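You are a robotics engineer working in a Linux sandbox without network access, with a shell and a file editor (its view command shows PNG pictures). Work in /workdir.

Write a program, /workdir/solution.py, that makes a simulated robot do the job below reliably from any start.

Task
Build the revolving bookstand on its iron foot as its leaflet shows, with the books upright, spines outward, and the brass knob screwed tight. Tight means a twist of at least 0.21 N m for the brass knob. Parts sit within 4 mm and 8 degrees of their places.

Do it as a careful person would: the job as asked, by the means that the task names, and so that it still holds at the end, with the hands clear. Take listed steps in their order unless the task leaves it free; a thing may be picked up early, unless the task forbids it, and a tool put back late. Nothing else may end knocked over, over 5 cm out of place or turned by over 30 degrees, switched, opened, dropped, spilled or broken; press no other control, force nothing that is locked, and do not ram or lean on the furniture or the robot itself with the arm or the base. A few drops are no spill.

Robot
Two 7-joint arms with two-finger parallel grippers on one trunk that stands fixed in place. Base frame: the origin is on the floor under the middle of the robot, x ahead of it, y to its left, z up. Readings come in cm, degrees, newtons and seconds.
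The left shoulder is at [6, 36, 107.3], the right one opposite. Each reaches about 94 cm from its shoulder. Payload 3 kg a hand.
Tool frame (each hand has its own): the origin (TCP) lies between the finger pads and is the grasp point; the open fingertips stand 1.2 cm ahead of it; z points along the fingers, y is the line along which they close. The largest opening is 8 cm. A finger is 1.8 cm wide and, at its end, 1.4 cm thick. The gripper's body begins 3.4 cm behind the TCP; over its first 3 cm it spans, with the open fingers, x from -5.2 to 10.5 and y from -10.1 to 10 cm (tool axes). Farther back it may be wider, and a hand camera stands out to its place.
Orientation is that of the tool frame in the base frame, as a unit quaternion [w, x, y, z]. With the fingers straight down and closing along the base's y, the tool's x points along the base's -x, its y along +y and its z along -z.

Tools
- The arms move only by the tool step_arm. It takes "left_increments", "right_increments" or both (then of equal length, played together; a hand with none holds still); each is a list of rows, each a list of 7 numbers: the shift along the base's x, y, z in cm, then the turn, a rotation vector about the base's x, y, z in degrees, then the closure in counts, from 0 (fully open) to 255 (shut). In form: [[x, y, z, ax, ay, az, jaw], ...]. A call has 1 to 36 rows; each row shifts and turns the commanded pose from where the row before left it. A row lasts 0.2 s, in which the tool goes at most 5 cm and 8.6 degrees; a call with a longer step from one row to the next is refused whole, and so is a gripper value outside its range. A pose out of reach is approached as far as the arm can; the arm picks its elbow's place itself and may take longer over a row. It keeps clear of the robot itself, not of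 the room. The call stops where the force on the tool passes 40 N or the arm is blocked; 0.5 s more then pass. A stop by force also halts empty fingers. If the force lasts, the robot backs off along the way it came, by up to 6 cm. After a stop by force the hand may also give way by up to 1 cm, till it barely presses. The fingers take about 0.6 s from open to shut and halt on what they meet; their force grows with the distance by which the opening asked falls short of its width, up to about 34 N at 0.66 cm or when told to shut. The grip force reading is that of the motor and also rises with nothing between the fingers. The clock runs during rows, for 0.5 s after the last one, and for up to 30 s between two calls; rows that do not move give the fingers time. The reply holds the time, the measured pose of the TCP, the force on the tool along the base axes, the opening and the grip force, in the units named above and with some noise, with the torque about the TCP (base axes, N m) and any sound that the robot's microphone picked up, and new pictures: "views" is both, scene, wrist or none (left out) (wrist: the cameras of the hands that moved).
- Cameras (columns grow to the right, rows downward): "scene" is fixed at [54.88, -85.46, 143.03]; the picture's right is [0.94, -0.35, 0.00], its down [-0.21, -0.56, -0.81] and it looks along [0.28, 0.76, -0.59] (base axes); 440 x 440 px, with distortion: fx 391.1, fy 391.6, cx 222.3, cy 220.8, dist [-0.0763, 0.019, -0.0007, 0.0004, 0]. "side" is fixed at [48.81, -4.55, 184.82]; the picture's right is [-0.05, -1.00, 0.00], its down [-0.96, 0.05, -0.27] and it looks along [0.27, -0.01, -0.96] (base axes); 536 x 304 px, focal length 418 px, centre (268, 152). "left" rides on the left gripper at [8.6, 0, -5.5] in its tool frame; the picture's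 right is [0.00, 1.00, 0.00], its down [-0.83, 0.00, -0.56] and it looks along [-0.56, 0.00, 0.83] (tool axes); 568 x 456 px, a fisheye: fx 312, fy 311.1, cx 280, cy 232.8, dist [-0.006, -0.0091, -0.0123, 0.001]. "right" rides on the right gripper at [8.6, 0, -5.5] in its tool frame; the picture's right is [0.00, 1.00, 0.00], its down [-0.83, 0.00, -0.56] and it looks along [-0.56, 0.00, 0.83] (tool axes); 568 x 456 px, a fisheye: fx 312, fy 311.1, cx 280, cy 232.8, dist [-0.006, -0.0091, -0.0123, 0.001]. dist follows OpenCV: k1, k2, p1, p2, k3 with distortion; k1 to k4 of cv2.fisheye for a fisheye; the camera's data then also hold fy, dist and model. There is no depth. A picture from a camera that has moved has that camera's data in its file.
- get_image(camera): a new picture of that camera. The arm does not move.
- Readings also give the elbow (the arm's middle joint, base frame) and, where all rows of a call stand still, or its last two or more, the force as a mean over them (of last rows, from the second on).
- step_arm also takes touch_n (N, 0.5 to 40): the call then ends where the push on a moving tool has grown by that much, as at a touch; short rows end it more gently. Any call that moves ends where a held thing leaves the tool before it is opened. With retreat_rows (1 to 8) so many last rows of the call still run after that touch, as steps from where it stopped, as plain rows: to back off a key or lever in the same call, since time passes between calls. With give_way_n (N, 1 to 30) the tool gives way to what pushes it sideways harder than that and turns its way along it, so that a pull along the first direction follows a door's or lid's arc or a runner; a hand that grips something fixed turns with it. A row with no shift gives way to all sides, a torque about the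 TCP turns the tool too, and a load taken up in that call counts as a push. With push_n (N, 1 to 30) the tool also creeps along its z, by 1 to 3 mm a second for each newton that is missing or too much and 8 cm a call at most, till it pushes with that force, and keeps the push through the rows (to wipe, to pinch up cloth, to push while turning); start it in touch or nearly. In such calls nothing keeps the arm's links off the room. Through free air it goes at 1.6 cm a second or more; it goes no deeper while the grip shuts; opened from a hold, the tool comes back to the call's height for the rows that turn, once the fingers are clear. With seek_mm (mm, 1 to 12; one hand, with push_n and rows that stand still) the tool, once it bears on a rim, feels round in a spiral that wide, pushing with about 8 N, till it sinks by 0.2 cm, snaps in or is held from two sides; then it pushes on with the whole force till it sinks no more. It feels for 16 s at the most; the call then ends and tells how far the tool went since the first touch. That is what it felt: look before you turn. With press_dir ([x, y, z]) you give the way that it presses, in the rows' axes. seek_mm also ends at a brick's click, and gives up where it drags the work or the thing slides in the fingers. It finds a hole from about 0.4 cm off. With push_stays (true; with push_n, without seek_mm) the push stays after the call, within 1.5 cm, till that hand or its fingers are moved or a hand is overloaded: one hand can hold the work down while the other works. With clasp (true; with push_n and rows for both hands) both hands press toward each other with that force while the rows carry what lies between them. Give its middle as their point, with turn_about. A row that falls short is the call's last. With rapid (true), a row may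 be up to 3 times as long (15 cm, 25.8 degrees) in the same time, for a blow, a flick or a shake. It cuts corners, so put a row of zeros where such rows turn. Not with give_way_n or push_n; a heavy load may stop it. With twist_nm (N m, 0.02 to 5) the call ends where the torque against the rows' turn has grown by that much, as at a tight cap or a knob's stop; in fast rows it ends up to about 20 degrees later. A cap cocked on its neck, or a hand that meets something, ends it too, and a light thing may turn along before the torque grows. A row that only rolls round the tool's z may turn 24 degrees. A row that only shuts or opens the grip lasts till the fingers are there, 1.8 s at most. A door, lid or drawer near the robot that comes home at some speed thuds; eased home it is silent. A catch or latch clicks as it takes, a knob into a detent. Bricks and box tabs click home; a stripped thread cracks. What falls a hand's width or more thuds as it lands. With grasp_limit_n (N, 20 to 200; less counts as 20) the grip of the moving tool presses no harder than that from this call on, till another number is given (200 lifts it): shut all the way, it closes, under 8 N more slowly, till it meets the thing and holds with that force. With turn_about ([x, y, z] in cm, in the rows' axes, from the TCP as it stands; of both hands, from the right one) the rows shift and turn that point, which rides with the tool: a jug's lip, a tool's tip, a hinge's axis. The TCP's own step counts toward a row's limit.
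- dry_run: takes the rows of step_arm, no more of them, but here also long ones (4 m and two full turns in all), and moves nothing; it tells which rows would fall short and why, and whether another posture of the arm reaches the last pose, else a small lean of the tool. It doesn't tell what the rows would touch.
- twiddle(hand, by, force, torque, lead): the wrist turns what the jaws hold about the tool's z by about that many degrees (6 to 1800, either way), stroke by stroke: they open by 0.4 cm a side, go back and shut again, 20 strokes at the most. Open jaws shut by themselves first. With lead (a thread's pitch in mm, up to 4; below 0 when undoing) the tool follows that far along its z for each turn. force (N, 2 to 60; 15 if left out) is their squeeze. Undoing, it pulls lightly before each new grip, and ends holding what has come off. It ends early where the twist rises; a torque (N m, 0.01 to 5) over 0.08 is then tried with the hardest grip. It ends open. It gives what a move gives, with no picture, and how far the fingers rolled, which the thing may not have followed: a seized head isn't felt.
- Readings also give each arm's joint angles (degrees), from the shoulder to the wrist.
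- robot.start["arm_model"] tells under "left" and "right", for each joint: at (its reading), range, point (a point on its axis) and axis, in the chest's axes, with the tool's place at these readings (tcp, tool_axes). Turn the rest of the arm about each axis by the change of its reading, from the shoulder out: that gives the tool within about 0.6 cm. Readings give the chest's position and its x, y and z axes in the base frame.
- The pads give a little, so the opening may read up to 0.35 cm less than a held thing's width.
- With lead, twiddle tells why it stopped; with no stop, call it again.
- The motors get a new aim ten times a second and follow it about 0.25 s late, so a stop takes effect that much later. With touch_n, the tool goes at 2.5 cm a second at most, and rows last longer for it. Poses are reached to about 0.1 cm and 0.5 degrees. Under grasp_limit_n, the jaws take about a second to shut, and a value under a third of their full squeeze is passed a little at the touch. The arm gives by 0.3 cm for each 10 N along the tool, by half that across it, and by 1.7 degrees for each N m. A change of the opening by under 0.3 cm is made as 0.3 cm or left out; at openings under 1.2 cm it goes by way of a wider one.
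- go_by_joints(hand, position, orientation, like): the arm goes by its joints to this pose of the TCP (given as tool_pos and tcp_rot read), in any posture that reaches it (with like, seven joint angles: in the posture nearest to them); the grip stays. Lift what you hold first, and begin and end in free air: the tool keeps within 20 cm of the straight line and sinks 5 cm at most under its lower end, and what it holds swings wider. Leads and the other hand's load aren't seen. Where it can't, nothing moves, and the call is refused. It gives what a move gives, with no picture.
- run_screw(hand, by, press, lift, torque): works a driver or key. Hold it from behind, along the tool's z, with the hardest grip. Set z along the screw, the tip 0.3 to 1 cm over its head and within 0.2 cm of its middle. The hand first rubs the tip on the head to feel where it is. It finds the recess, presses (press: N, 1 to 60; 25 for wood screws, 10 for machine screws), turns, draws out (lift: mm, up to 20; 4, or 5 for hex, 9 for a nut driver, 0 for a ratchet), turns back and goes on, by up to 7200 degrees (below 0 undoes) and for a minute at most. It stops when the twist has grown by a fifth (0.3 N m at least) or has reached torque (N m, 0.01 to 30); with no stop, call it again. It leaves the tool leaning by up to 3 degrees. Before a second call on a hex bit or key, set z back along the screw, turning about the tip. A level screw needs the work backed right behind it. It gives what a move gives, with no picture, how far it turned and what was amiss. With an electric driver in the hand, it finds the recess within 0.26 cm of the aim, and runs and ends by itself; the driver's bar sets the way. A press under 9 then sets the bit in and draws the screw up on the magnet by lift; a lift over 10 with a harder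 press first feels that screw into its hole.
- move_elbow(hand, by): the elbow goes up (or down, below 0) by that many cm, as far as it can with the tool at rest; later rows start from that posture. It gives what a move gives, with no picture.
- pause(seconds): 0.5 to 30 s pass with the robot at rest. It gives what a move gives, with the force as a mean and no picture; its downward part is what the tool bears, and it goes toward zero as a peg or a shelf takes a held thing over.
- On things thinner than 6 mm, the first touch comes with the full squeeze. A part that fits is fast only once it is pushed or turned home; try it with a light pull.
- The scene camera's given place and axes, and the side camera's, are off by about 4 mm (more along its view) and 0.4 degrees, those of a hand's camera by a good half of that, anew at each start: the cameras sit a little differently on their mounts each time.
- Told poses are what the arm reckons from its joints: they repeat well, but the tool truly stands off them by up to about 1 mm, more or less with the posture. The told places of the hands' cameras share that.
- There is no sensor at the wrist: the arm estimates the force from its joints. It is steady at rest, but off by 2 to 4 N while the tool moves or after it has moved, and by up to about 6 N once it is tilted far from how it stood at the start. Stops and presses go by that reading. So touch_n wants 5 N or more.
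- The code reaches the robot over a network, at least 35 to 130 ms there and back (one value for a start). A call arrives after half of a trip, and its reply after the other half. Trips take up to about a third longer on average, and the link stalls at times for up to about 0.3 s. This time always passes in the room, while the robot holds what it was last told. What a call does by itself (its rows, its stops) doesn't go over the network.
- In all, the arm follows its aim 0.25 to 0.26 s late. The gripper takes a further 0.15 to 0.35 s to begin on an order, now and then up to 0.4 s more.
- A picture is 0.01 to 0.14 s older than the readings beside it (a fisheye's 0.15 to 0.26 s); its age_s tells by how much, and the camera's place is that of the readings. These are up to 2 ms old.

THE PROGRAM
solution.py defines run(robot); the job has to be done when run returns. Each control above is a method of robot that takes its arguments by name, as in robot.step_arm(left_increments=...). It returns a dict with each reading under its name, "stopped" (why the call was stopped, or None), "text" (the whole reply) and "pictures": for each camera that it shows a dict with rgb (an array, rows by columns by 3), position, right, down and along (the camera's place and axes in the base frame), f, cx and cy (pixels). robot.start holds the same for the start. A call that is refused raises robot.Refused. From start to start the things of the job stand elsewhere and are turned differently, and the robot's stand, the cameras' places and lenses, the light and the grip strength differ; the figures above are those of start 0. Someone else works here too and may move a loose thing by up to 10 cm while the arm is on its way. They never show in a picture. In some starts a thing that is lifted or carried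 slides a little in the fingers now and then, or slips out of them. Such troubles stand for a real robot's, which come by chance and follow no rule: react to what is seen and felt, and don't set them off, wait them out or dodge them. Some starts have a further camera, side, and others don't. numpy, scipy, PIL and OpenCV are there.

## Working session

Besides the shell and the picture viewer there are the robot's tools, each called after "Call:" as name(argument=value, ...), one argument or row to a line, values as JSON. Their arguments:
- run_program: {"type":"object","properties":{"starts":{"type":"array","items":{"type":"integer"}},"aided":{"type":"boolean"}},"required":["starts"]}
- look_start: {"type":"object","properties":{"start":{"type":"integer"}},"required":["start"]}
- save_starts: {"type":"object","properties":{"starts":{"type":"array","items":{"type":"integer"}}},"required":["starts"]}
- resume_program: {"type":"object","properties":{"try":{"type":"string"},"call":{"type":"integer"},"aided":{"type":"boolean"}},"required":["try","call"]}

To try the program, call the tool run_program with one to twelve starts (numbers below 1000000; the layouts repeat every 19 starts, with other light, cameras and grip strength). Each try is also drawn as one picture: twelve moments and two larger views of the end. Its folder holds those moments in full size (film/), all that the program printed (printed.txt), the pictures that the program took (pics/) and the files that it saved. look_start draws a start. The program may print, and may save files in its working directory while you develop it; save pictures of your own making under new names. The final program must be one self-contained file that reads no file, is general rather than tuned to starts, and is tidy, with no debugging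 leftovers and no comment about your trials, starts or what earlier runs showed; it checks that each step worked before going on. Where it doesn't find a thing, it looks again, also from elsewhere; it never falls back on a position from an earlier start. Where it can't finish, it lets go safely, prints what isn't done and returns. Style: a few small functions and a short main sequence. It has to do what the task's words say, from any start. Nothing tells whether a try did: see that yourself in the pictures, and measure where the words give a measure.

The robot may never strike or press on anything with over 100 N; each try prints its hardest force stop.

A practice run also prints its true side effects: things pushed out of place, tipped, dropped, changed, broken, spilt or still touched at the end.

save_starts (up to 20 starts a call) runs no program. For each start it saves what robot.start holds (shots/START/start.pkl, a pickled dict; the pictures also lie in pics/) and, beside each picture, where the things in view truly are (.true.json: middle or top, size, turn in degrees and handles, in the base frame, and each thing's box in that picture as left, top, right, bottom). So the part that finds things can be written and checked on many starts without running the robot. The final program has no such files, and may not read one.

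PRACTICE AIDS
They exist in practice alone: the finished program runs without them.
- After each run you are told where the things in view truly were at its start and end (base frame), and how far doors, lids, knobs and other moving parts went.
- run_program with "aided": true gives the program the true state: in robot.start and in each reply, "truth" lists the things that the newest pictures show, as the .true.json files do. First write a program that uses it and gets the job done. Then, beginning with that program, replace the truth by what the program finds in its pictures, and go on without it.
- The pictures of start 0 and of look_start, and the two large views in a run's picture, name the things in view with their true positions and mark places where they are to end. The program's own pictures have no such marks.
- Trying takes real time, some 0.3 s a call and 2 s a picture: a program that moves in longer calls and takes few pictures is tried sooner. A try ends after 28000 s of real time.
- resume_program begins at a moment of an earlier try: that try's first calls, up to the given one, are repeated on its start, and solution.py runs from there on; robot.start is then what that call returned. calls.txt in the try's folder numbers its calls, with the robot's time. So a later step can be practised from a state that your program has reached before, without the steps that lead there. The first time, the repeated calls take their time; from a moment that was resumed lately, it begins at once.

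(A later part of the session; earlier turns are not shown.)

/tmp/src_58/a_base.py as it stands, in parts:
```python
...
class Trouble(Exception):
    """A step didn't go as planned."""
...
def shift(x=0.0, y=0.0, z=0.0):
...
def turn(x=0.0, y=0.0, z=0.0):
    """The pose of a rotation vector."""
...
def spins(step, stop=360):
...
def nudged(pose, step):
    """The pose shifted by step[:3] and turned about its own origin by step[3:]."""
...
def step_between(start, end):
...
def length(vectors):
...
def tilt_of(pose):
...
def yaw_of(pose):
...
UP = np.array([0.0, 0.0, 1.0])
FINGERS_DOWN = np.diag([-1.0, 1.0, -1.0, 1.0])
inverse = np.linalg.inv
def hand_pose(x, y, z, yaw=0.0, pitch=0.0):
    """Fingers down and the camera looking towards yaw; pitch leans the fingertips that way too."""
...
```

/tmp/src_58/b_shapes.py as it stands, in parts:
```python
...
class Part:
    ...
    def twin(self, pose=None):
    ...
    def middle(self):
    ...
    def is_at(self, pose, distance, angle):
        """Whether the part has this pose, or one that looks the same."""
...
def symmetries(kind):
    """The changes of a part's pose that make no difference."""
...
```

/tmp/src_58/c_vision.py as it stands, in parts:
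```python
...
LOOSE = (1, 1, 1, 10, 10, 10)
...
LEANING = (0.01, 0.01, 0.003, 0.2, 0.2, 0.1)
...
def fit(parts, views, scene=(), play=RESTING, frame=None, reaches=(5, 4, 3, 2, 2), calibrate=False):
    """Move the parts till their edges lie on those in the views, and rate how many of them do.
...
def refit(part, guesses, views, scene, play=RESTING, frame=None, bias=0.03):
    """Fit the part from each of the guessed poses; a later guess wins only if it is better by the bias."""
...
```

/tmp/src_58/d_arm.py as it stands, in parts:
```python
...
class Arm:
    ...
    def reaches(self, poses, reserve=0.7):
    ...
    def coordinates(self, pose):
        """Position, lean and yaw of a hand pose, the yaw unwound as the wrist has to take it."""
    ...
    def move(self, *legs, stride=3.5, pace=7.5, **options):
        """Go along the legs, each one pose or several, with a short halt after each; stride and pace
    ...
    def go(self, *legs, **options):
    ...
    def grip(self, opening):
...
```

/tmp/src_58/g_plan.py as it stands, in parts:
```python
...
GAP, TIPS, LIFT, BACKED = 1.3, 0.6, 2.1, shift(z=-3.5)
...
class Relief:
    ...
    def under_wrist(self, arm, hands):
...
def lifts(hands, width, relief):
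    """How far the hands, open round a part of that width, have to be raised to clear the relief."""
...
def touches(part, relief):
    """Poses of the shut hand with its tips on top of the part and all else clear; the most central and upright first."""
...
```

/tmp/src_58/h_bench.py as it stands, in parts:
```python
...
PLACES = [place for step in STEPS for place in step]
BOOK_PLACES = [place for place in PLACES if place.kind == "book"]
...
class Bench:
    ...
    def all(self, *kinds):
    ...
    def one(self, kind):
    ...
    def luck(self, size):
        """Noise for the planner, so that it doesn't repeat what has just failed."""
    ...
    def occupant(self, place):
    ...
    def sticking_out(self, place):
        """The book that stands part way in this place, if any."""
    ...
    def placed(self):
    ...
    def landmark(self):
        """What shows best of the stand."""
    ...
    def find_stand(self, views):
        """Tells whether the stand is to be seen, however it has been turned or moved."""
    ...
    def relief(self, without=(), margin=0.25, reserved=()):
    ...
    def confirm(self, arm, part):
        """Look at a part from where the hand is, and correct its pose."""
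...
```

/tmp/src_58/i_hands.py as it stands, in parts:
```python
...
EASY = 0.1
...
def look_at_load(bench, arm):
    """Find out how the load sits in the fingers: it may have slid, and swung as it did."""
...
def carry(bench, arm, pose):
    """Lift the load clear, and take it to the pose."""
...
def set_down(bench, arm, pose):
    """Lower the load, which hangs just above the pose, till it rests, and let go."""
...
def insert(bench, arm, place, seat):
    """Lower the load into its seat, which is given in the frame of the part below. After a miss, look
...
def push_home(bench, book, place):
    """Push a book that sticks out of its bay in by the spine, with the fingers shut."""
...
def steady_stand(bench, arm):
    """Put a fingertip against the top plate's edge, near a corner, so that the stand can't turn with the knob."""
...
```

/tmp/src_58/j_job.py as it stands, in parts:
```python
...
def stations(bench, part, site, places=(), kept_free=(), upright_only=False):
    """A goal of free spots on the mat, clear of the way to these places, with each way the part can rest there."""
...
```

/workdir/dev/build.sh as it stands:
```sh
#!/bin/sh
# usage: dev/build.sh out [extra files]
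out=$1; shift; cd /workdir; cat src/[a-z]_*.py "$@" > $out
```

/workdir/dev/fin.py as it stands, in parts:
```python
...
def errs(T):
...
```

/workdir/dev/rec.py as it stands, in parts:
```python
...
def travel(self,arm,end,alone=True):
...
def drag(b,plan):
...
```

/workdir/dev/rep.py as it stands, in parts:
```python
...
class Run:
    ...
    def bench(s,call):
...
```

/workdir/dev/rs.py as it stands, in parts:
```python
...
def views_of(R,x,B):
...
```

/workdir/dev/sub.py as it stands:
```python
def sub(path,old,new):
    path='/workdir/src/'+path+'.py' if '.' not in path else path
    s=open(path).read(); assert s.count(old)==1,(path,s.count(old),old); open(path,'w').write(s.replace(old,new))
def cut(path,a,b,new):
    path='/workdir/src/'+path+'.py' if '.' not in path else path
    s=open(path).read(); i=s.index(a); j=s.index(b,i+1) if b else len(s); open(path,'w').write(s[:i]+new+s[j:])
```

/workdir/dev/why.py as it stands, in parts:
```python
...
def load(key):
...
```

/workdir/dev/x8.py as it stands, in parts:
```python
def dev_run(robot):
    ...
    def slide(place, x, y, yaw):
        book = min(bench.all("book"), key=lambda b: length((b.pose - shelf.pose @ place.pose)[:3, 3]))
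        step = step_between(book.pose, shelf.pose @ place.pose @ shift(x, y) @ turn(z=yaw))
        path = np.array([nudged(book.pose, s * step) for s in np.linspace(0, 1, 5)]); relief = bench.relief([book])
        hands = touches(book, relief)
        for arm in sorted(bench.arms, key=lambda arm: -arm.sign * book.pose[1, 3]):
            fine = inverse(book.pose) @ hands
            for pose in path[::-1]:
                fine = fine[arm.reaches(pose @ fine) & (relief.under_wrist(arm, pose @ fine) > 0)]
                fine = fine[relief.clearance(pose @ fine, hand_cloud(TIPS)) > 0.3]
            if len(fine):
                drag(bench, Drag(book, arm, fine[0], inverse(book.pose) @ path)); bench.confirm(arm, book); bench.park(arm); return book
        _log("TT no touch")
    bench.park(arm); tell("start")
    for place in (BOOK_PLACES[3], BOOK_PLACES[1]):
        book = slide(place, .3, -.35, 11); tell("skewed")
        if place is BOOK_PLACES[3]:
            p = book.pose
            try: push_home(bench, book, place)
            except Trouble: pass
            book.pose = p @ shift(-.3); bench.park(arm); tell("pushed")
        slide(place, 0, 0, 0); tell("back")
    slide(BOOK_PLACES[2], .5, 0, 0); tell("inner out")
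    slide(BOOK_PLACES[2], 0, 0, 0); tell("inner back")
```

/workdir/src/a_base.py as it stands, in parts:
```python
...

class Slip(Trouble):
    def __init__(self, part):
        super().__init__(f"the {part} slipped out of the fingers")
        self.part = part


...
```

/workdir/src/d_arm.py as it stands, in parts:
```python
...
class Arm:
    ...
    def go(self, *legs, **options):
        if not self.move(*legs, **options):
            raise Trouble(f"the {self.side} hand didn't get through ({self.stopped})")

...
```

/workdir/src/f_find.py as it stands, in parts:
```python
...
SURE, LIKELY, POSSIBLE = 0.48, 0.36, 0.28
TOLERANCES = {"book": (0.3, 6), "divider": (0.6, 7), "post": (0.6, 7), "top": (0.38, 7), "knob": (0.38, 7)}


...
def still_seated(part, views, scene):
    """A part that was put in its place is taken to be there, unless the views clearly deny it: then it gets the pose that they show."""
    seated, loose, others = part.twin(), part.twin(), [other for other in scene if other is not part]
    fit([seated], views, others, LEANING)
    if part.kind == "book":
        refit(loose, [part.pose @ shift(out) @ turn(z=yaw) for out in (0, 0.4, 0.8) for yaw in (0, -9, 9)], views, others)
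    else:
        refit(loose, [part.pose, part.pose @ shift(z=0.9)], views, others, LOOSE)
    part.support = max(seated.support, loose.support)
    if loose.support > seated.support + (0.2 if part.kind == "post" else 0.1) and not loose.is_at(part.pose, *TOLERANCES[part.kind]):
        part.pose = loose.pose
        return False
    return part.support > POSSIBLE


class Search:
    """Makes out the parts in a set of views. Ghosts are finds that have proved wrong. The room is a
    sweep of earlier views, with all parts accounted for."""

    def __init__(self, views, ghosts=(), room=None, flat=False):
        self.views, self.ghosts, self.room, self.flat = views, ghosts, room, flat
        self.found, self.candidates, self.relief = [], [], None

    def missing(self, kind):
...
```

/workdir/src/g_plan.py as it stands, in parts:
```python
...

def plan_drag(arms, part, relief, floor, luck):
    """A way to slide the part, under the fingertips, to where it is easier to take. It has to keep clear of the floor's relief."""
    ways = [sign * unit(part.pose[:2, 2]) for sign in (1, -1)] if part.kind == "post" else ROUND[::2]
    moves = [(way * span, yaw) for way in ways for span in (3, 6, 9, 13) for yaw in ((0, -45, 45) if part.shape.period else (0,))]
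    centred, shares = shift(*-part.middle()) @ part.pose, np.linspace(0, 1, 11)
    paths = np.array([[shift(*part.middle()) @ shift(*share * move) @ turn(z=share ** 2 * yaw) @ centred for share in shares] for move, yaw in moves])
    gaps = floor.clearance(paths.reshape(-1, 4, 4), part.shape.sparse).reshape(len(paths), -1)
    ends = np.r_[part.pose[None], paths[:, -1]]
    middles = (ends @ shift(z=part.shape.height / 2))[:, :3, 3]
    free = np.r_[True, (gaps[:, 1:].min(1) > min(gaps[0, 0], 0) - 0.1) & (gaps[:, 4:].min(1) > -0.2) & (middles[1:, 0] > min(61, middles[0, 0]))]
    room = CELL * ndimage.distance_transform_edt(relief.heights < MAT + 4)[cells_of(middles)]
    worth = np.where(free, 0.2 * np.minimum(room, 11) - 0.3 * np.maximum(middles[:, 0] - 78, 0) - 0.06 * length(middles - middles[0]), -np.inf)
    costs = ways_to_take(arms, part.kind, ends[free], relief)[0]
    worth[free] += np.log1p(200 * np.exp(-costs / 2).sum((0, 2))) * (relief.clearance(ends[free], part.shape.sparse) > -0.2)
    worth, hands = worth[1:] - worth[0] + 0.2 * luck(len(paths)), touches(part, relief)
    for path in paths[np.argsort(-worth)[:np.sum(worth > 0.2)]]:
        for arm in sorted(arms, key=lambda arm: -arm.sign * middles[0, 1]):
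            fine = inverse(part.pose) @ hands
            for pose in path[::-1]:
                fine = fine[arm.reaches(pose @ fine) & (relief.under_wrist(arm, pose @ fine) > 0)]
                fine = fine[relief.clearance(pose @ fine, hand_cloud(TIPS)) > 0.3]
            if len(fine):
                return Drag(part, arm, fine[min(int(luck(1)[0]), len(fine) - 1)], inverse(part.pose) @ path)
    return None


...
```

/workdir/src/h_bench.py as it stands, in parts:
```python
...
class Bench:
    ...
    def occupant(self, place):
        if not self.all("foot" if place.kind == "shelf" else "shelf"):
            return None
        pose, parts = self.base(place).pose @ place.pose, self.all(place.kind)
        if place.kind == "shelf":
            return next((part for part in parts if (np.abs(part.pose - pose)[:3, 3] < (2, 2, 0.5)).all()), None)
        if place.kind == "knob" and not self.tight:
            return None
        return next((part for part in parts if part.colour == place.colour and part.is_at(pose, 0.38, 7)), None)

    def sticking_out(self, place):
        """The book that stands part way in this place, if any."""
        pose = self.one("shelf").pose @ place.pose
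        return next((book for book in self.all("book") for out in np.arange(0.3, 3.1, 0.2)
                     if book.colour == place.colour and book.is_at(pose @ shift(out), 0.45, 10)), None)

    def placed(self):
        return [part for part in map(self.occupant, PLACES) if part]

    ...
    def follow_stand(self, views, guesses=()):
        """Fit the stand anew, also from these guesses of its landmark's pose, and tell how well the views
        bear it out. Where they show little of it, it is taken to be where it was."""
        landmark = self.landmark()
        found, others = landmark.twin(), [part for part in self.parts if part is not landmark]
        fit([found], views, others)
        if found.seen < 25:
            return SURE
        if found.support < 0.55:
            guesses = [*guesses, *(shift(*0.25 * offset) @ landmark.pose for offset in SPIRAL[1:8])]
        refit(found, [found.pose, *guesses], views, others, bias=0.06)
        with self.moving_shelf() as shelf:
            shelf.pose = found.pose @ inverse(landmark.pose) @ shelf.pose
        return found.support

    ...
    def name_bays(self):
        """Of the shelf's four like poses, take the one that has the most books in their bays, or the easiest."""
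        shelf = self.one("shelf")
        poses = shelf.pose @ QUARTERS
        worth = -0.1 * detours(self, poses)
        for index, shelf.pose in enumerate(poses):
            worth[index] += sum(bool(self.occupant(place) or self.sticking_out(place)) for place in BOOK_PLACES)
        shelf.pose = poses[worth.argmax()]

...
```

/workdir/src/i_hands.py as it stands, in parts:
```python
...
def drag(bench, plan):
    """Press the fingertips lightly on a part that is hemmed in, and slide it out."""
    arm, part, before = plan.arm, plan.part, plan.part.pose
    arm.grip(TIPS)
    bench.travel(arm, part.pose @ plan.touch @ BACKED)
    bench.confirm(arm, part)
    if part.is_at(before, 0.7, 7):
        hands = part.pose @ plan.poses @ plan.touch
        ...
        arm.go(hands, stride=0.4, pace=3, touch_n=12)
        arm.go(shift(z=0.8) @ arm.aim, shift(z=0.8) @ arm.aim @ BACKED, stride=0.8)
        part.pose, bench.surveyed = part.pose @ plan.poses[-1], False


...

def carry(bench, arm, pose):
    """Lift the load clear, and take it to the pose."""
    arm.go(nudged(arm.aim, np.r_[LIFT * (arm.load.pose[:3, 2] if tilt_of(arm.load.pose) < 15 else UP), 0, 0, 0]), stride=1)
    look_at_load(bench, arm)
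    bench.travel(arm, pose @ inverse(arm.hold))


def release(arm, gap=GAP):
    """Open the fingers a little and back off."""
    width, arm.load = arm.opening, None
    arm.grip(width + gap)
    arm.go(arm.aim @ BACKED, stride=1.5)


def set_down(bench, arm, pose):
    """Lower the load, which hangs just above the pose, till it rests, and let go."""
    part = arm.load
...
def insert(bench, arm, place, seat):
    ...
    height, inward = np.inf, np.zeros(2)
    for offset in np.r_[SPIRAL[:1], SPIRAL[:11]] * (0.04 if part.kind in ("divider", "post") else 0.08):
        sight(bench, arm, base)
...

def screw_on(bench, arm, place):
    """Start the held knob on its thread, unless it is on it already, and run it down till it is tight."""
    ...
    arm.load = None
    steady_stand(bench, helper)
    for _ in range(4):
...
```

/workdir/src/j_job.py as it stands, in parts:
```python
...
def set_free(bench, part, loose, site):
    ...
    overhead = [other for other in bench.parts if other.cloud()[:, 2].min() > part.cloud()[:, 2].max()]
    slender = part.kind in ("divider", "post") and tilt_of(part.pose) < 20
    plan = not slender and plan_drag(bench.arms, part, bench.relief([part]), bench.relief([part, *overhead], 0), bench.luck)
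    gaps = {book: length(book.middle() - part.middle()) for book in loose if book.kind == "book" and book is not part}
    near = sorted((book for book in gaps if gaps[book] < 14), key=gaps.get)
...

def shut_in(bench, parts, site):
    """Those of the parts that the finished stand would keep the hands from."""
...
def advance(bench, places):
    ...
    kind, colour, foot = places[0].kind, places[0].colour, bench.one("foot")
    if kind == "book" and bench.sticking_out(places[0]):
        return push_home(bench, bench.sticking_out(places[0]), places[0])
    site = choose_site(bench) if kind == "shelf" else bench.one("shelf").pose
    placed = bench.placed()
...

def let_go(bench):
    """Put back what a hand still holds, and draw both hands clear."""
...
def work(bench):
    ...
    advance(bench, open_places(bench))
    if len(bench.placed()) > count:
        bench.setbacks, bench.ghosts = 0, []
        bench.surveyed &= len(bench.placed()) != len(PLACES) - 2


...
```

```bash
cd /workdir/dev; python3 - <<'EOF'
from sub import *
sub('f_find','TOLERANCES = {"book": (0.3, 6), "divider": (0.6, 7), "post": (0.6, 7), "top": (0.38, 7), "knob": (0.38, 7)}\n','BOOK_LEEWAY = (0.3, 6)\n')
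cut('f_find','''    if part.kind == "book":
        refit(loose''','class Search','''    if part.kind == "book":
        refit(loose, [part.pose @ shift(out) @ turn(z=yaw) for out in (0, 0.4, 0.8) for yaw in (0, -9, 9)], views, others)
    else:
        refit(loose, [part.pose, part.pose @ shift(z=0.9)], views, others, LOOSE)
    part.support, leeway = max(seated.support, loose.support), BOOK_LEEWAY if part.kind == "book" else (0.6, 7)
    if loose.support > seated.support + (0.2 if part.kind == "post" else 0.11) and not loose.is_at(part.pose, *leeway):
        part.pose = loose.pose
        return False
    return part.support > POSSIBLE


''')
sub('h_bench','''        return next((part for part in parts if part.colour == place.colour and part.is_at(pose, 0.38, 7)), None)
''','''        leeway = BOOK_LEEWAY if place.kind == "book" else (0.38, 7)
        return next((part for part in parts if part.colour == place.colour and part.is_at(pose, *leeway)), None)
''')
cut('h_bench','    def sticking_out','    def placed','''    def in_bay(self, place):
        """The book that stands in this place, even if askew or only part way."""
        pose = self.one("shelf").pose @ place.pose
        return next((book for book in self.all("book") for out in np.arange(0, 3, 0.4)
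                     if book.colour == place.colour and book.is_at(pose @ shift(out), 1, 22)), None)

''')
sub('h_bench','sum(bool(self.occupant(place) or self.sticking_out(place)) for place in BOOK_PLACES)','sum(bool(self.in_bay(place)) for place in BOOK_PLACES)')
cut('g_plan','def plan_drag','    ways = [sign','''def ways_out(arms, part, relief, floor, luck):
    """Paths that take the part, clear of the floor's relief, to where it is easier to take; the best first."""
''')
cut('g_plan','    worth, hands = worth[1:]','            fine = inverse','''    worth = worth[1:] - worth[0] + 0.2 * luck(len(paths))
    return paths[np.argsort(-worth)[:np.sum(worth > 0.2)]]


def plan_drag(arms, part, relief, paths, luck):
    """A way to slide the part along one of the paths, under the fingertips."""
    hands = touches(part, relief)
    for path in paths:
        for arm in sorted(arms, key=lambda arm: -arm.sign * part.middle()[1]):
''')
sub('j_job','''    slender = part.kind in ("divider", "post") and tilt_of(part.pose) < 20
    plan = not slender and plan_drag(bench.arms, part, bench.relief([part]), bench.relief([part, *overhead], 0), bench.luck)
''','''    relief, plan = bench.relief([part]), None
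    if part.kind not in ("divider", "post") or tilt_of(part.pose) > 20:
        paths = ways_out(bench.arms, part, relief, bench.relief([part, *overhead], 0), bench.luck)
        plan = plan_drag(bench.arms, part, relief, paths, bench.luck)
''')
sub('j_job','''def shut_in(''','''def true_up(bench, place):
    """Push a book that sticks out of this place home, or turn it straight under the fingertips. Tells whether either was done."""
    book, seat = bench.in_bay(place), bench.one("shelf").pose @ place.pose
    out = (inverse(seat) @ book.pose)[0, 3] if book else np.inf
    if 0.2 < out < 3.3 and book.is_at(seat @ shift(out), 0.45, 6 + 2 * out):
        push_home(bench, book, place)
        return True
    if out < 1.5 and tilt_of(book.pose) < 5:
        path = np.array([nudged(book.pose, share * step_between(book.pose, seat)) for share in np.linspace(0, 1.2, 5)])
        plan = plan_drag(bench.arms, book, bench.relief([book]), [path], bench.luck)
        if plan:
            bench.setbacks += 0.5
            drag(bench, plan)
            return True
    return False


def shut_in(''')
sub('j_job','''    if kind == "book" and bench.sticking_out(places[0]):
        return push_home(bench, bench.sticking_out(places[0]), places[0])
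''','''    if kind == "book" and true_up(bench, places[0]):
        return
''')
sub('j_job','''    if len(bench.placed()) > count:
        bench.setbacks, bench.ghosts = 0, []
        bench.surveyed &= len(bench.placed()) != len(PLACES) - 2
''','''    if len(bench.placed()) > count and bench.surveyed:
        bench.setbacks, bench.ghosts = 0, []
        bench.surveyed = len(bench.placed()) != len(PLACES) - 2
''')
cut('j_job','def let_go','        except Trouble:','''def put_down(bench, arm):
    """Put the load down on the nearest free spot that suits the grip, or else back where it came from."""
    part = arm.load
    arm.move(shift(z=0.5) @ arm.aim, stride=EASY)
    goal = stations(bench, part, shift(z=2) @ bench.one("foot").pose)
    hands = (goal.poses[:, None] @ symmetries(part.kind)).reshape(-1, 4, 4) @ inverse(arm.hold)
    hands = hands[(tilt_of(hands) > 130) & arm.reaches(hands) & (goal.relief.under_wrist(arm, hands) > 0)]
    hands = hands[lifts(hands, round(arm.opening, 1), goal.relief) < 0.3]
    nearest = min(hands @ arm.hold, key=lambda pose: length(step_between(part.pose, pose) / (1, 1, 1, 9, 9, 9)), default=arm.source)
    carry(bench, arm, shift(z=LIFT) @ nearest)
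    set_down(bench, arm, nearest)


def let_go(bench):
    """Put down what a hand still holds, and draw both hands clear."""
    for arm in bench.arms:
        try:
            if arm.load:
                put_down(bench, arm)
''')
sub('i_hands','''    """Press the fingertips lightly on a part that is hemmed in, and slide it out."""''','''    """Press the fingertips lightly on a part that is hemmed in, and slide it along."""''')
sub('i_hands','''        arm.go(shift(z=0.8) @ arm.aim, shift(z=0.8) @ arm.aim @ BACKED, stride=0.8)
''','''        arm.move(shift(z=0.8) @ arm.aim, stride=EASY)
        arm.go(arm.aim @ BACKED, stride=0.8)
''')
cut('i_hands','def carry','def release','''def carry(bench, arm, pose):
    """Lift the load clear, and take it to the pose. If it slides in the fingers on the way, it touches down too early."""
    arm.go(nudged(arm.aim, np.r_[LIFT * (arm.load.pose[:3, 2] if tilt_of(arm.load.pose) < 15 else UP), 0, 0, 0]), stride=1)
    look_at_load(bench, arm)
    hand = pose @ inverse(arm.hold)
    try:
        bench.travel(arm, hand)
    except Blocked:
        arm.move(shift(z=0.6) @ arm.aim, stride=EASY)
        look_at_load(bench, arm)
        if length((hand @ arm.hold - pose)[:3, 3]) < 0.5 or length((hand - arm.pose)[:2, 3]) > 1:
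            raise
        arm.go(pose @ inverse(arm.hold), touch_n=8)


''')
sub('a_base','''class Slip(Trouble):''','''class Blocked(Trouble):
    """A hand didn't get where it was sent."""


class Slip(Trouble):''')
sub('d_arm','raise Trouble(f"the {self.side} hand didn','raise Blocked(f"the {self.side} hand didn')
cut('i_hands','def screw_on','    steady_stand(bench, helper)','''def start_thread(bench, arm, place):
    """Put the held knob on the stud and give it most of a turn. If it has slid in the fingers, they then go round its drum anew."""
    knob, shelf = arm.load, bench.one("shelf")
    hands = shelf.pose @ place.pose @ shift(*place.entry) @ spins(15) @ inverse(arm.hold)
    wound = max(hands, key=lambda hand: arm.coordinates(hand)[5] + 999 * arm.reaches(hand))
    carry(bench, arm, wound @ arm.hold)
    insert(bench, arm, place, place.pose @ turn(z=yaw_of(inverse(shelf.pose) @ knob.pose)))
    axis = shift(*(arm.aim @ (arm.hold[:, 3] * (1, 0, 1, 1)))[:3])
    arm.move(axis @ np.array([turn(z=-angle) for angle in np.linspace(29, 290, 10)]) @ inverse(axis) @ arm.aim, push_n=4, twist_nm=0.3)
    arm.load, anew = None, hand_pose(*axis[:2, 3], knob.pose[2, 3] + 1.6, yaw_of(arm.pose @ FINGERS_DOWN))
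    if length((anew - arm.pose)[:2, 3]) > 0.3 or arm.pose[2, 3] > anew[2, 3] + 0.3 or tilt_of(arm.pose) < 177:
        arm.grip(3 + GAP)
        arm.go(anew, touch_n=8)


def screw_on(bench, arm, place):
    """Start the held knob on its thread, unless it is on it already, and run it down till it is tight."""
    knob, shelf, helper = arm.load, bench.one("shelf"), next(other for other in bench.arms if other is not arm)
    if not knob.is_at(shelf.pose @ place.pose, 0.6, 8):
        start_thread(bench, arm, place)
    arm.load = None
''')
sub('i_hands','("divider", "post") else 0.08)','("divider", "post") else 0.1)')
EOF
grep -n "sticking_out\|plan_drag" *.py ../src/*.py | cut -c1-120; cat rall.sh; sed -n 1,200p rec.py | cut -c1-260
```

```text
../src/g_plan.py:187:def plan_drag(arms, part, relief, paths, luck):
../src/j_job.py:177:        plan = plan_drag(bench.arms, part, relief, paths, bench.luck)
../src/j_job.py:197:        plan = plan_drag(bench.arms, book, bench.relief([book]), [path], bench.luck)
#!/bin/sh
# rall.sh tag [selectors]
cd /workdir/dev; t=$1; shift; rm -f drops/res_$t?.pkl; export OMP_NUM_THREADS=1
(timeout ${T:-570} python3 rec.py ${t}0 "$@" half0 & timeout ${T:-570} python3 rec.py ${t}1 "$@" half1; wait) 2>&1 | tail -4; python3 recs.py $t -h | cut -c1-700
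"""python3 rec.py [-v] tag (all|half0|half1|fails:tag|n:i ...) [kind=..] : recovery from sampled drops"""
import kin,phys,io
from kin import *
from dv import picture,tile
IMS=[]
A=[a for a in sys.argv[1:] if a[0]!='-']; tag=A[0]; kinds=[a[5:] for a in A if a.startswith('kind=')]
D={(n,i):o for n in range(38,57) for i,o in enumerate(pickle.load(open(f'drops/{n}.pkl','rb')))}
if os.path.exists('drops/real.pkl'): D.update({(0,i):o for i,o in enumerate(pickle.load(open('drops/real.pkl','rb')))})
keys=list(D)
for a in A[1:]:
    if a.startswith('fails:'): F={k for f in glob.glob(f'drops/res_{a[6:]}*.pkl') for k,r in pickle.load(open(f,'rb')).items() if r['out']!='ok' or r['hits']}; keys=[k for k in keys if k in F]
    elif a.startswith('half'): keys=keys[int(a[4])::2]
named=[tuple(map(int,a.split(':'))) for a in A[1:] if a[0].isdigit()]
keys=[k for k in named or keys if not kinds or D[k]['parts'][D[k]['k']][0] in kinds]
def state(b,q):
    t=tilt_of(q.pose); z=q.cloud()[:,2].min()
    s='up' if t<4 else 'flat' if (abs(t-90)<4 and (q.shape.period==0 or np.abs(q.pose[2,:2]).max()>.997)) else 'lean'
    near=b.occupant(PLACES[0]) and np.abs(carry_points(inverse(b.one('shelf').pose),q.cloud())[:,:2]).max(1).min()<12
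    return ('off' if z<73 else s+('-high' if z>MAT+1.5 else ''))+('-near' if near else '')
_check=KinRobot.check; _travel=Bench.travel; _kfollow=G['follow']; RES={}
class Finished(Exception): pass
def travel(self,arm,end,alone=True):
    if self.robot.watch: return _travel(self,arm,end,alone)
    arm.aim=arm.pose=self.robot.pose[arm.side]=end
    if arm.load: arm.load.pose=end@arm.hold
def home(b):
    for a in b.arms: a.aim=a.pose=b.robot.pose[a.side]=hand_pose(48,48*a.sign,105)
def follow(b,plan):
    b.robot.watch=plan.part is b.fallen; home(b)
    try: _kfollow(b,plan)
    finally:
        if plan.part is b.fallen: LOG[-1]='*'+LOG[-1]
        elif plan.goal.place: LOG[-1]='.'
        b.robot.watch=False; home(b)
    if plan.part is b.fallen and plan.goal.place: raise Finished
_drag=G['drag']
def drag(b,plan):
    b.robot.watch=True; home(b); q=plan.part; before=q.middle(); b.robot.dragging=q; lean=state(b,q)[:4]
    LOG.append('%s%s:drag%.0f%s'%('*'*(q is b.fallen),q.kind[:3],length((plan.poses[-1]@shift(z=q.shape.height/2))[:3,3]-UP*q.shape.height/2),'(lean)'*(lean=='lean')))
    try: _drag(b,plan)
    finally: b.robot.dragging=None; b.robot.watch=False; home(b)
    if lean=='lean' or b.relief([q],0).clearance(q.pose[None],q.shape.sparse)>.1: q.pose=phys.settle(q,[p for p in b.parts if p is not q])
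    MOVES.append((before,q.middle()))
G['drag']=drag
G['follow']=follow; Bench.travel=travel
KinRobot.check=lambda s,side: s.watch and _check(s,side)
def survey(self):
    self.surveyed=True
    if buf.getvalue().count('\n')>0: raise SystemError(buf.getvalue()[:30])
Bench.survey=survey
for key in keys:
    o=D[key]; R=KinRobot(o['n']); R.watch=False; LOG.clear(); MOVES.clear(); t0=time.time(); S={}
    def init(self,robot):
        kin._init(self,robot); robot.bench=self; home(self)
        for kind,pose,colour,mis in o['parts']:
            p=Part(kind,pose); p.colour,p.misfits,p.support=colour,mis,.7; self.parts.append(p)
        self.fallen=self.parts[o['k']]; S['state']=state(self,self.fallen)
        if named: S['c']=self.fallen.twin(); IMS.append(picture(self,self.fallen,'%d:%d'%key+' (%.0f,%.0f,%.0f)'%tuple(self.fallen.middle()),o['held']))
        if 'off' in S['state']: raise SystemError('off')
        if self.fallen in self.placed() or S['state']=='up': raise Finished
    Bench.__init__=init; buf=io.StringIO()
    try:
        with contextlib.redirect_stdout(sys.stdout if VERB else buf): G['run'](R)
        out='ok' if 'Done.' in buf.getvalue() else 'FAIL '+buf.getvalue().split('\n')[0][:40]
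    except Finished: out='ok'
    except SystemError as e: out='FAIL %s'%e
    RES[key]=r=dict(kind=R.bench.fallen.kind,state=S['state'],out=out,log=' '.join(LOG).replace('. ','.'),hits=[(k[0].split('>')[0],*k[2:],v) for k,v in R.hits.items()],cpu=time.time()-t0)
    if named:
        pickle.dump(dict(n=o['n'],k=R.bench.parts.index(R.bench.fallen),parts=[(p.kind,p.pose,p.colour,p.misfits) for p in R.bench.parts]),open('/tmp/end_%d:%d.pkl'%key,'wb'))
        print('%d:%d'%key,r['kind'],r['state'],r['out'][:20],r['log'],*r['hits'],'%.0fs'%r['cpu'])
        if '-e' in sys.argv: IMS[-1]=picture(R.bench,R.bench.fallen,'%d:%d end'%key+' (%.0f,%.0f,%.0f)'%tuple(R.bench.fallen.middle()),shift(*S['c'].middle()))
        cv2.imwrite('/workdir/v/a.png',tile(IMS,5))
    else: pickle.dump(RES,open(f'drops/res_{tag}.pkl','wb'))
```

```bash
cd /workdir/dev; cat > x9.py <<'EOF'
_MAX_TROUBLES = 3
def _fix(bench):
    global look_at_load
    real = look_at_load
    def once(b, a): globals()["look_at_load"] = real
    look_at_load = once
    _S["verbose"] = 1
    screw_on(bench, bench.arms[1], PLACES[-1])
    _S["verbose"] = 0
EOF
python3 res.py 058_start99 683 x9.py
```

```text
state of look_at_load 682
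```

Call:
resume_program(
  try="058_start99",
  call=683,
  aided=true,
)

```text
start 99: the program ran to its end; ended at 1522 s after 55 calls; force stops 0; side effects: none; picture: runs/063_start99/film.png
truly, at the start (base frame, cm): iron foot middle [78.0, -12.6, 77.4], turned -91.0 degrees; turning shelf middle [82.0, 8.8, 81.6], turned -89.0 degrees; divider panel middle [74.8, 23.4, 79.8], turned -91.0 degrees; divider panel middle [79.1, 23.3, 79.8], turned -91.0 degrees; divider panel middle [83.4, 23.2, 79.8], turned -91.0 degrees; divider panel middle [87.7, 23.2, 79.8], turned -91.0 degrees; corner post middle [73.3, -48.1, 80.1], turned -91.0 degrees; corner post middle [77.6, -48.1, 80.1], turned -91.0 degrees; corner post middle [81.9, -48.2, 80.1], turned -91.0 degrees; corner post middle [86.2, -48.3, 80.1], turned -91.0 degrees; red miniature book middle [61.8, 6.4, 78.7], turned 118.0 degrees; red miniature book middle [61.8, -46.8, 78.7], turned -95.0 degrees; blue miniature book middle [64.6, -27.9, 78.7], turned 88.0 degrees; blue miniature book middle [65.5, -10.8, 78.7], turned -25.0 degrees; yellow miniature book middle [72.3, -2.0, 78.7], turned -99.0 degrees; yellow miniature book middle [68.8, -44.4, 78.7], turned -18.0 degrees
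truly, at the end (base frame, cm): iron foot middle [68.6, -3.0, 77.4], turned -18.0 degrees; turning shelf middle [68.6, -3.1, 83.6], turned -130.0 degrees; divider panel middle [72.7, -5.1, 82.0], turned 141.0 degrees; divider panel middle [64.4, -1.1, 82.0], turned 140.0 degrees; divider panel middle [66.6, -7.2, 82.0], turned -130.0 degrees; divider panel middle [70.6, 1.1, 82.0], turned 51.0 degrees; corner post middle [69.4, -12.4, 82.1], turned -29.0 degrees; corner post middle [59.3, -4.0, 82.1], turned 16.0 degrees; corner post middle [67.7, 6.3, 82.1], turned 150.0 degrees; corner post middle [77.8, -2.2, 82.1], turned -173.0 degrees; red miniature book middle [65.9, 0.5, 82.1], turned -130.0 degrees; red miniature book middle [67.9, 2.9, 82.1], turned -130.0 degrees; blue miniature book middle [62.6, -3.8, 82.1], turned -40.0 degrees; blue miniature book middle [65.0, -5.7, 82.1], turned -38.0 degrees; yellow miniature book middle [69.3, -9.0, 82.1], turned 50.0 degrees; yellow miniature book middle [71.4, -6.7, 82.1], turned 51.0 degrees
Done.
```

```bash
cd /workdir; sed 's/  */ /g' runs/063_start99/log.txt | grep -v "steer\|sight" | cut -c1-150 | head -60
```

```text
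 0 c0 screw_on 
1266 c1 * r 4 [68.57, -2.92, 95.72] F [0.9, -0.8, -1.4] o 1.67
1268 c2 * r 7 [68.65, -2.86, 93.64] F [0.5, -0.9, 0.7] o 1.67
1269 c3 * r 2 row 1 (right hand): TOUCH [68.66, -2.82, 93.56] F [1.0, -0.7, 1.4] o 1.67
1271 c4 * r 7 [68.61, -2.87, 94.16] F [1.3, -1.0, 0.2] o 1.67
1271 c5 -> look_at_load s0.68/21 dhold [ 0.18 0.02 1.9 0.29 -5.22 0.01]
1274 c6 * r 2 [68.19, -3.24, 94.52] F [-0.3, -1.6, -1.7] o 1.67
1274 c6 insert 
1274 c7 -> look_at_load s0.66/21 dhold [ 0.19 0.01 1.9 0.29 -5.07 0.01]
1275 c8 * r 2 [68.21, -3.24, 94.01] F [0.8, -0.7, 1.0] o 1.67
1275 c9 -> look_at_load s0.65/21 dhold [ 0.18 0.01 1.9 0.26 -5.1 0.01]
1276 c10 * r 2 [68.23, -3.25, 93.65] F [1.6, -1.1, 1.6] o 1.67
1277 c11 * r 2 [68.22, -3.27, 93.65] F [1.6, -1.0, 1.5] o 1.67
1279 c12 * r 8 row 5 (right hand): TOUCH [68.22, -3.27, 93.18] F [1.7, -0.7, 3.8] o 1.67
1279 c13 -> height_over 0.92
1289 c14 * r 36 [68.74, -3.2, 93.05] F [-0.5, 2.0, 2.3] o 1.67
1290 c15 * r 5 [68.63, -3.29, 93.04] F [0.0, 2.1, 3.0] o 1.67
1292 c16 * r 2 [68.63, -3.29, 93.04] F [2.0, -0.1, 1.0] o 4.29
1293 c17 * r 2 [68.51, -3.09, 91.3] F [1.5, -0.6, 1.8] o 4.29
1293 c17 steady_stand 
1294 c18 * l 2 [47.99, 47.97, 105.03] F [0.4, -1.1, 0.9] o 8.01
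1300 c19 * l 26 [66.09, 16.11, 94.57] F [-1.4, -0.9, 1.4] o 8.01
1304 c20 * l 4 [64.47, 10.4, 88.57] F [-0.1, 0.9, 2.0] o 8.01
1307 c21 * l 9 [64.12, 9.36, 87.59] F [0.4, 1.1, 2.7] o 8.01
1370 c22 * twiddle {'hand': 'right', 'by': 1080, 'lead': 1.25, 'torque': 0.28} None ['fingers rolled: 900.0']
1434 c23 * twiddle {'hand': 'right', 'by': 1080, 'lead': 1.25, 'torque': 0.28} None ['fingers rolled: 920.0']
1459 c24 * twiddle {'hand': 'right', 'by': 1080, 'lead': 1.25, 'torque': 0.28} the twist at the wrist rose to the torque asked for ['fingers rolled: 9
1460 c25 * r 2 [68.54, -3.07, 90.68] F [2.4, -1.0, 2.2] o 5.59
1462 c26 * r 4 [68.53, -3.06, 94.16] F [2.2, -1.3, 0.9] o 5.59
1464 c27 * l 12 [66.06, 16.17, 94.61] F [-1.0, -1.7, 0.1] o 8.01
1522 c55 recognise 12 views
1522 c55 -> recognise True placed 19; weak/tilted: 
1522 c55 END cpu 9 pics 16
```

```bash
cd /workdir/dev; cat > x8.py <<'EOF'
_MAX_TROUBLES = 4
def _fix(bench):
    arm = bench.arms[0]; shelf = bench.one("shelf")
    place = BOOK_PLACES[5]; book = arm.load
    arm.source = shift(61.85, 18.21, 74.9) @ turn(z=180)
    put_down(bench, arm)
    for place, (x, y, yaw) in ((BOOK_PLACES[3], (.5, -.7, 20)), (BOOK_PLACES[3], (.5, -.7, 20)), (BOOK_PLACES[1], (.2, -.6, 16))):
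        book = min(bench.all("book"), key=lambda b: length((b.pose - shelf.pose @ place.pose)[:3, 3]))
        step = step_between(book.pose, shelf.pose @ place.pose @ shift(x, y) @ turn(z=yaw))
        plan = plan_drag(bench.arms, book, bench.relief([book]), [np.array([nudged(book.pose, s * step) for s in np.linspace(0, 1, 5)])], bench.luck)
        drag(bench, plan); bench.confirm(plan.arm, book)
        if place is BOOK_PLACES[1] or _S.setdefault("n", 0): book.pose = shelf.pose @ place.pose
        _S["n"] = 1
EOF
python3 res.py 058_start103 462 x8.py
```

```text
state of steer 462
```

Call:
resume_program(
  try="058_start103",
  call=462,
  aided=true,
)

```text
start 103: the program ran to its end; ended at 1994 s after 456 calls; force stops 0; side effects: none; picture: runs/064_start103/film.png
truly, at the start (base frame, cm): iron foot middle [82.9, -2.7, 77.4], turned 99.0 degrees; turning shelf middle [80.4, 15.3, 81.6], turned -87.0 degrees; divider panel middle [72.7, 29.7, 79.8], turned -89.0 degrees; divider panel middle [77.0, 29.8, 79.8], turned -89.0 degrees; divider panel middle [81.3, 29.9, 79.8], turned -89.0 degrees; divider panel middle [85.6, 29.9, 79.8], turned -89.0 degrees; corner post middle [73.9, -41.8, 80.1], turned -89.0 degrees; corner post middle [78.2, -41.7, 80.1], turned -89.0 degrees; corner post middle [82.5, -41.6, 80.1], turned -89.0 degrees; corner post middle [86.8, -41.6, 80.1], turned -89.0 degrees; red miniature book middle [68.1, 13.9, 78.7], turned -145.0 degrees; red miniature book middle [70.7, -33.2, 78.7], turned -117.0 degrees; blue miniature book middle [64.4, -23.0, 78.7], turned -14.0 degrees; blue miniature book middle [65.7, 29.1, 78.7], turned -69.0 degrees; yellow miniature book middle [60.0, -0.6,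 78.7], turned 60.0 degrees; yellow miniature book middle [65.6, -40.9, 78.7], turned 52.0 degrees
truly, at the end (base frame, cm): iron foot middle [69.2, -2.0, 77.4], turned -82.0 degrees; turning shelf middle [69.2, -2.1, 83.6], turned 56.0 degrees; divider panel middle [70.8, 2.2, 82.0], turned 57.0 degrees; divider panel middle [65.0, -0.5, 82.0], turned 147.0 degrees; divider panel middle [67.7, -6.4, 82.0], turned -124.0 degrees; corner post middle [71.1, -11.2, 82.1], turned -118.0 degrees; corner post middle [60.1, -3.9, 82.1], turned 163.0 degrees; corner post middle [67.4, 7.1, 82.1], turned -61.0 degrees; corner post middle [78.4, -0.2, 82.1], turned -79.0 degrees; red miniature book middle [67.9, 4.0, 82.1], turned -123.0 degrees; red miniature book middle [66.4, 1.3, 82.1], turned -122.0 degrees; blue miniature book middle [66.0, -5.2, 82.1], turned -33.0 degrees; blue miniature book middle [63.1, -3.2, 82.1], turned -27.0 degrees; yellow miniature book middle [70.6, -8.1, 82.1], turned 56.0 degrees; yellow miniature book middle [72.4, -5.4, 82.1], turned 56.0 degrees; green miniature book middle [75.1, -0.8, 82.1], turned 146.0 degrees
the red book doesn't seem to sit in its place
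the red book doesn't seem to sit in its place
Done.
```

```bash
cd /workdir; cp -rl runs/064* keep/; sed 's/  */ /g' runs/064_start103/log.txt | grep -v "steer\|sight\|look_at\|pick\|slide_in" | cut -c1-190 | head -60; python3 dev/fin.py 064
```

```text
 848 c4 set_down 
 854 c10 -> confirm green book [79.37 9.52 74.90 y60.3 t0.0] s0.89/58 
 854 c10 drag DRAG left red book [67.79 3.93 78.30 y147.4 t0.0] -> [67.75 4.79 78.30 y167.4 t0.0] touch [68.17 4.06 87.12 y-105.0 t0.0]
 859 c13 -> confirm red book [68.21 3.64 78.30 y147.9 t0.0] s0.60/41 T[ 0.41 -0.26 -0. ]
 872 c20 -> confirm red book [67.95 4.63 78.30 y165.2 t0.0] s0.66/47 T[ 0.05 0.03 -0. ]
 872 c20 drag DRAG left red book [67.95 4.63 78.30 y165.2 t0.0] -> [67.69 4.88 78.30 y168.3 t0.0] touch [68.27 4.86 87.12 y-90.0 t0.0]
 875 c23 -> confirm red book [68.00 4.63 78.30 y163.3 t0.0] s0.74/47 T[ 0.11 0.03 -0. ]
 880 c25 * l 9 row 8 (left hand): TOUCH [68.44, 4.82, 87.14] F [-0.7, 1.2, -1.9] o 0.64
 887 c30 -> confirm red book [67.76 4.65 78.30 y163.1 t0.0] s0.81/46 T[ 0.16 -0.05 -0. ]
 887 c30 drag DRAG right blue book [63.34 -3.57 78.31 y-121.5 t0.0] -> [62.73 -3.43 78.31 y-105.5 t0.0] touch [63.21 -3.20 87.13 y165.0 t0.0]
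 903 c34 -> confirm blue book [63.52 -3.60 78.30 y-120.9 t0.0] s0.69/38 T[0.22 0.1 0. ]
 916 c41 -> confirm blue book [63.37 -3.43 78.30 y-107.1 t0.0] s0.56/32 T[0.28 0.07 0. ]
 969 c69 * go_by_joints {'hand': 'right', 'position': [48.17, -48.01, 105.0], 'orientation': [-0.0009999990000015002, 0.0009999990000015002, 0.9999990000015, 0.0], 'like': [-16, -18, 0, 140,
 969 c69 recognise 12 views
 969 c69 -> recognise True placed 13; weak/tilted: divider [64.80 -0.62 77.29 y148.8 t0.1] s0.39/0 T[-0.19 -0.11 -0.08]; red book [65.93 1.19 78.29 y148.8 t0.1] s0.42/0 T[-0.27 -0.41 -0.01]
1002 c77 recognise 16 views
1002 c77 -> recognise True placed 13; weak/tilted: divider [64.82 -0.60 77.29 y148.7 t0.1] s0.31/0 T[-0.17 -0.09 -0.08]; red book [65.95 1.20 78.29 y148.7 t0.1] s0.38/0 T[-0.24 -0.39 -0.01]
1002 c77 push_home 
1033 c84 !! push_home the red book doesn't seem to sit in its place
1033 c84 TROUBLE the red book doesn't seem to sit in its place
1033 c84 let_go 
1090 c114 recognise 12 views
1090 c114 -> recognise True placed 13; weak/tilted: divider [64.80 -0.60 77.28 y148.5 t0.1] s0.41/0 T[-0.19 -0.09 -0.09]
1120 c122 recognise 16 views
1120 c122 -> recognise True placed 13; weak/tilted: divider [64.83 -0.60 77.28 y148.4 t0.1] s0.33/0 T[-0.16 -0.09 -0.09]; red book [65.97 1.20 78.28 y148.4 t0.1] s0.38/0 T[-0.23 -0.39 -0.02]
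1120 c122 push_home 
1148 c125 * go_by_joints {'hand': 'left', 'position': [48.08, 48.14, 104.98], 'orientation': [-0.00199999100006075, 0.000999995500030375, 0.9999955000303749, 0.00199999100006075], 'like': [-
1160 c131 !! push_home the red book doesn't seem to sit in its place
1160 c131 TROUBLE the red book doesn't seem to sit in its place
1160 c131 let_go 
1215 c161 recognise 12 views
1215 c161 -> recognise True placed 13; weak/tilted: divider [64.81 -0.62 77.25 y148.5 t0.1] s0.41/0 T[-0.18 -0.11 -0.12]
1247 c170 recognise 16 views
1247 c170 -> recognise True placed 13; weak/tilted: divider [64.83 -0.62 77.24 y148.4 t0.2] s0.39/0 T[-0.17 -0.11 -0.13]; red book [65.96 1.18 78.24 y148.4 t0.2] s0.39/0 T[-0.23 -0.41 -0.06]
1247 c170 drag DRAG left red book [67.98 4.50 78.21 y160.3 t0.5] -> [67.58 3.80 78.23 y146.0 t0.3] touch [68.32 4.71 87.03 y-105.0 t0.0]
1269 c173 -> confirm red book [68.07 4.45 78.21 y160.5 t0.5] s0.75/47 T[ 0.17 0.02 -0.09]
1274 c175 * l 9 row 8 (left hand): TOUCH [68.47, 4.62, 87.16] F [0.6, 0.5, -0.2] o 0.6
1335 c207 * go_by_joints {'hand': 'right', 'position': [48.01, -47.92, 104.99], 'orientation': [-0.001999987000126749, 0.0, 0.9999935000633743, 0.002999980500190123], 'like': [-16, -18, 0, 1
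1335 c207 recognise 12 views
1335 c207 -> recognise True placed 13; weak/tilted: 
1367 c215 recognise 16 views
1367 c215 -> recognise True placed 13; weak/tilted: red book [65.97 1.18 78.26 y148.3 t0.2] s0.37/0 T[-0.22 -0.41 -0.04]
1367 c215 drag DRAG left red book [67.90 4.17 78.25 y155.8 t0.3] -> [67.61 3.87 78.25 y146.9 t0.1] touch [68.25 4.35 87.08 y75.0 t0.0]
1385 c218 -> confirm red book [67.87 4.24 78.25 y156.2 t0.3] s0.78/38 T[-0.02 0.06 -0.05]
1390 c220 * l 9 row 9 (left hand): TOUCH [68.21, 4.37, 87.14] F [1.5, 1.4, -0.6] o 0.57
1448 c251 recognise 12 views
1448 c251 -> recognise True placed 14; weak/tilted: 
1448 c251 follow left green book PLACE cost 1.4 [79.29 9.49 74.89 y59.7 t0.0] -> [76.22 1.21 78.25 y58.4 t0.1]
1470 c255 -> confirm green book [79.34 9.47 74.89 y60.2 t0.0] s0.89/58 
1494 c271 -> confirm green book [76.19 1.19 78.25 y57.8 t0.1] s0.84/58 
1494 c271 push_home 
1507 c278 -> check green book [75.22 -0.52 78.26 y58.5 t0.1] s0.77/58 
1507 c278 follow right yellow book PLACE cost -14.2 [65.47 -40.93 74.88 y-37.5 t0.0] -> [74.24 -6.35 78.27 y-31.5 t0.1]
1524 c283 -> confirm yellow book [65.53 -40.98 74.88 y-37.9 t0.0] s0.82/58 T[-0.07 -0.08 -0.02]
1550 c297 -> confirm yellow book [74.28 -6.25 78.27 y-31.8 t0.1] s0.86/58 T[-0.02 -0.04 -0.03]
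1550 c297 push_home 
1563 c304 -> check yellow book [72.52 -5.27 78.27 y-30.9 t0.1] s0.85/58 T[-0.08 -0.16 -0.03]
1563 c304 follow right yellow book PLACE cost -4.0 [79.77 -16.22 74.88 y-90.5 t0.0] -> [72.58 -9.05 78.28 y-30.9 t0.1]
1569 c308 -> confirm yellow book [79.69 -16.32 74.88 y-90.2 t0.0] s0.82/58 T[-0.12 -0.12 -0.02]
1595 c324 -> confirm yellow book [72.64 -8.99 78.28 y-30.6 t0.1] s0.88/58 T[ 0.05 -0.08 -0.02]
064_start103 bi-0.04+0.12+1 bo-0.11-0.29+7 go-0.16+0.01-0 ri-0.23-0.15+2 ro+0.02-0.11+1 yi+0.03+0.04-0 yo+0.02-0.08-0 max 0.30
```

```bash
cd /workdir/dev; python3 - <<'EOF'
from sub import *
sub('f_find','''        refit(loose, [part.pose @ shift(out) @ turn(z=yaw) for out in (0, 0.4, 0.8) for yaw in (0, -9, 9)], views, others)
''','''        refit(loose, part.pose @ ASKEW, views, others)
''')
sub('f_find','BOOK_LEEWAY = (0.3, 6)\n','''BOOK_LEEWAY = (0.3, 6)
ASKEW = np.array([shift(out, side) @ turn(z=yaw) for out in (0, 0.4, 0.8) for side, yaw in ((0, 0), (-0.4, 0), (0, -8), (-0.3, 8), (-0.7, 16))])
''')
sub('h_bench','''            shelf.pose = found.pose @ inverse(landmark.pose) @ shelf.pose
''','''            shelf.pose = nudged(landmark.pose, step_between(landmark.pose, found.pose) * (1, 1, 0, 0, 0, 1)) @ inverse(landmark.pose) @ shelf.pose
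''')
EOF
cat > pt2.py <<'EOF'
from rs import *
from fin import errs
R=Run(sys.argv[1])
for i,x in enumerate(R.snaps):
    if x['tag']!='recognise' or x['call'] not in map(int,sys.argv[2:]): continue
    B=R.bench(x['call']); V=views_of(R,x,B); sh=B.one('shelf'); sh.pose=shift(*sh.pose[:2,3],76.9)@turn(z=yaw_of(sh.pose)); out=[]
    P=[(B.in_bay(pl) if pl.kind=='book' else B.occupant(pl),pl) for pl in PLACES[1:-2]]; P=[p for p in P if p[0]]
    for q,pl in P: q.pose=sh.pose@pl.pose
    B.find_stand(V)
    for q,pl in P:
        if q.colour in('red','blue'):
            others=[o for o in B.parts if o is not q]; s=q.twin(); fit([s],V,others,LEANING); l=q.twin(); refit(l,q.pose@ASKEW,V,others)
            r=inverse(q.pose)@l.pose; out.append('%s %.2f/%.2f %+.2f%+.2f%+.0f'%(q.colour[0],s.support,l.support,r[0,3],r[1,3],yaw_of(r)))
    T=max([T for c,T in R.truths if x['call']-30<c<=x['call']],key=len)
    print(x['call'],'yaw %.1f'%yaw_of(sh.pose),' | '.join(out),'\n     T',[t['yaw'] for t in T if 'shelf' in t['name']],' '.join('%s%+.2f%+.2f%+.0f'%x[:4] for x in sorted(errs(T),key=lambda x:(x[0],x[4]))[:4]))
EOF
python3 pt2.py 064 69 77 207 251 | sed 's/0\././g'; grep "recognise [TF]" ../keep/064*/log.txt | tail -2 | cut -c1-200
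```

```text
69 yaw 148.8 b .64/.64 -.01+.05-0 | b .52/.59 -.03-.14+4 | r .42/.58 -.03-.58+3 | r .34/.68 +.36-.72+15 
     T [59.0] b-.03+.10+0 b-.03-.28+7 g+1.62+1.50+1 r+.00-.46+7
77 yaw 148.7 b .65/.64 -.04+.00+0 | b .52/.60 +.01-.20+7 | r .37/.57 -.05-.51+3 | r .34/.65 +.36-.69+14 
     T [59.0] b-.03+.10+0 b-.03-.28+7 g+1.62+1.50+1 r+.00-.46+7
207 yaw 148.4 b .64/.65 -.02+.05-0 | b .52/.59 -.05-.14+4 | r .42/.64 -.02-.68+10 | r .46/.66 -.04-.36+8 
     T [58.0] b+.03+.05+1 b-.04-.16+7 r+.02-.43+8 r-.07-.41+8
251 yaw 148.3 b .64/.65 -.01+.05-0 | b .52/.61 -.05-.16+4 | r .55/.60 -.07-.38+2 | r .66/.66 +.06-.04+1 
     T [58.0] b+.03+.05+1 b-.04-.16+7 r-.14-.17+2 r+.03+.00+1
1659 c358  -> recognise True placed 17; weak/tilted: 
1994 c456  -> recognise True placed 19; weak/tilted: 
```

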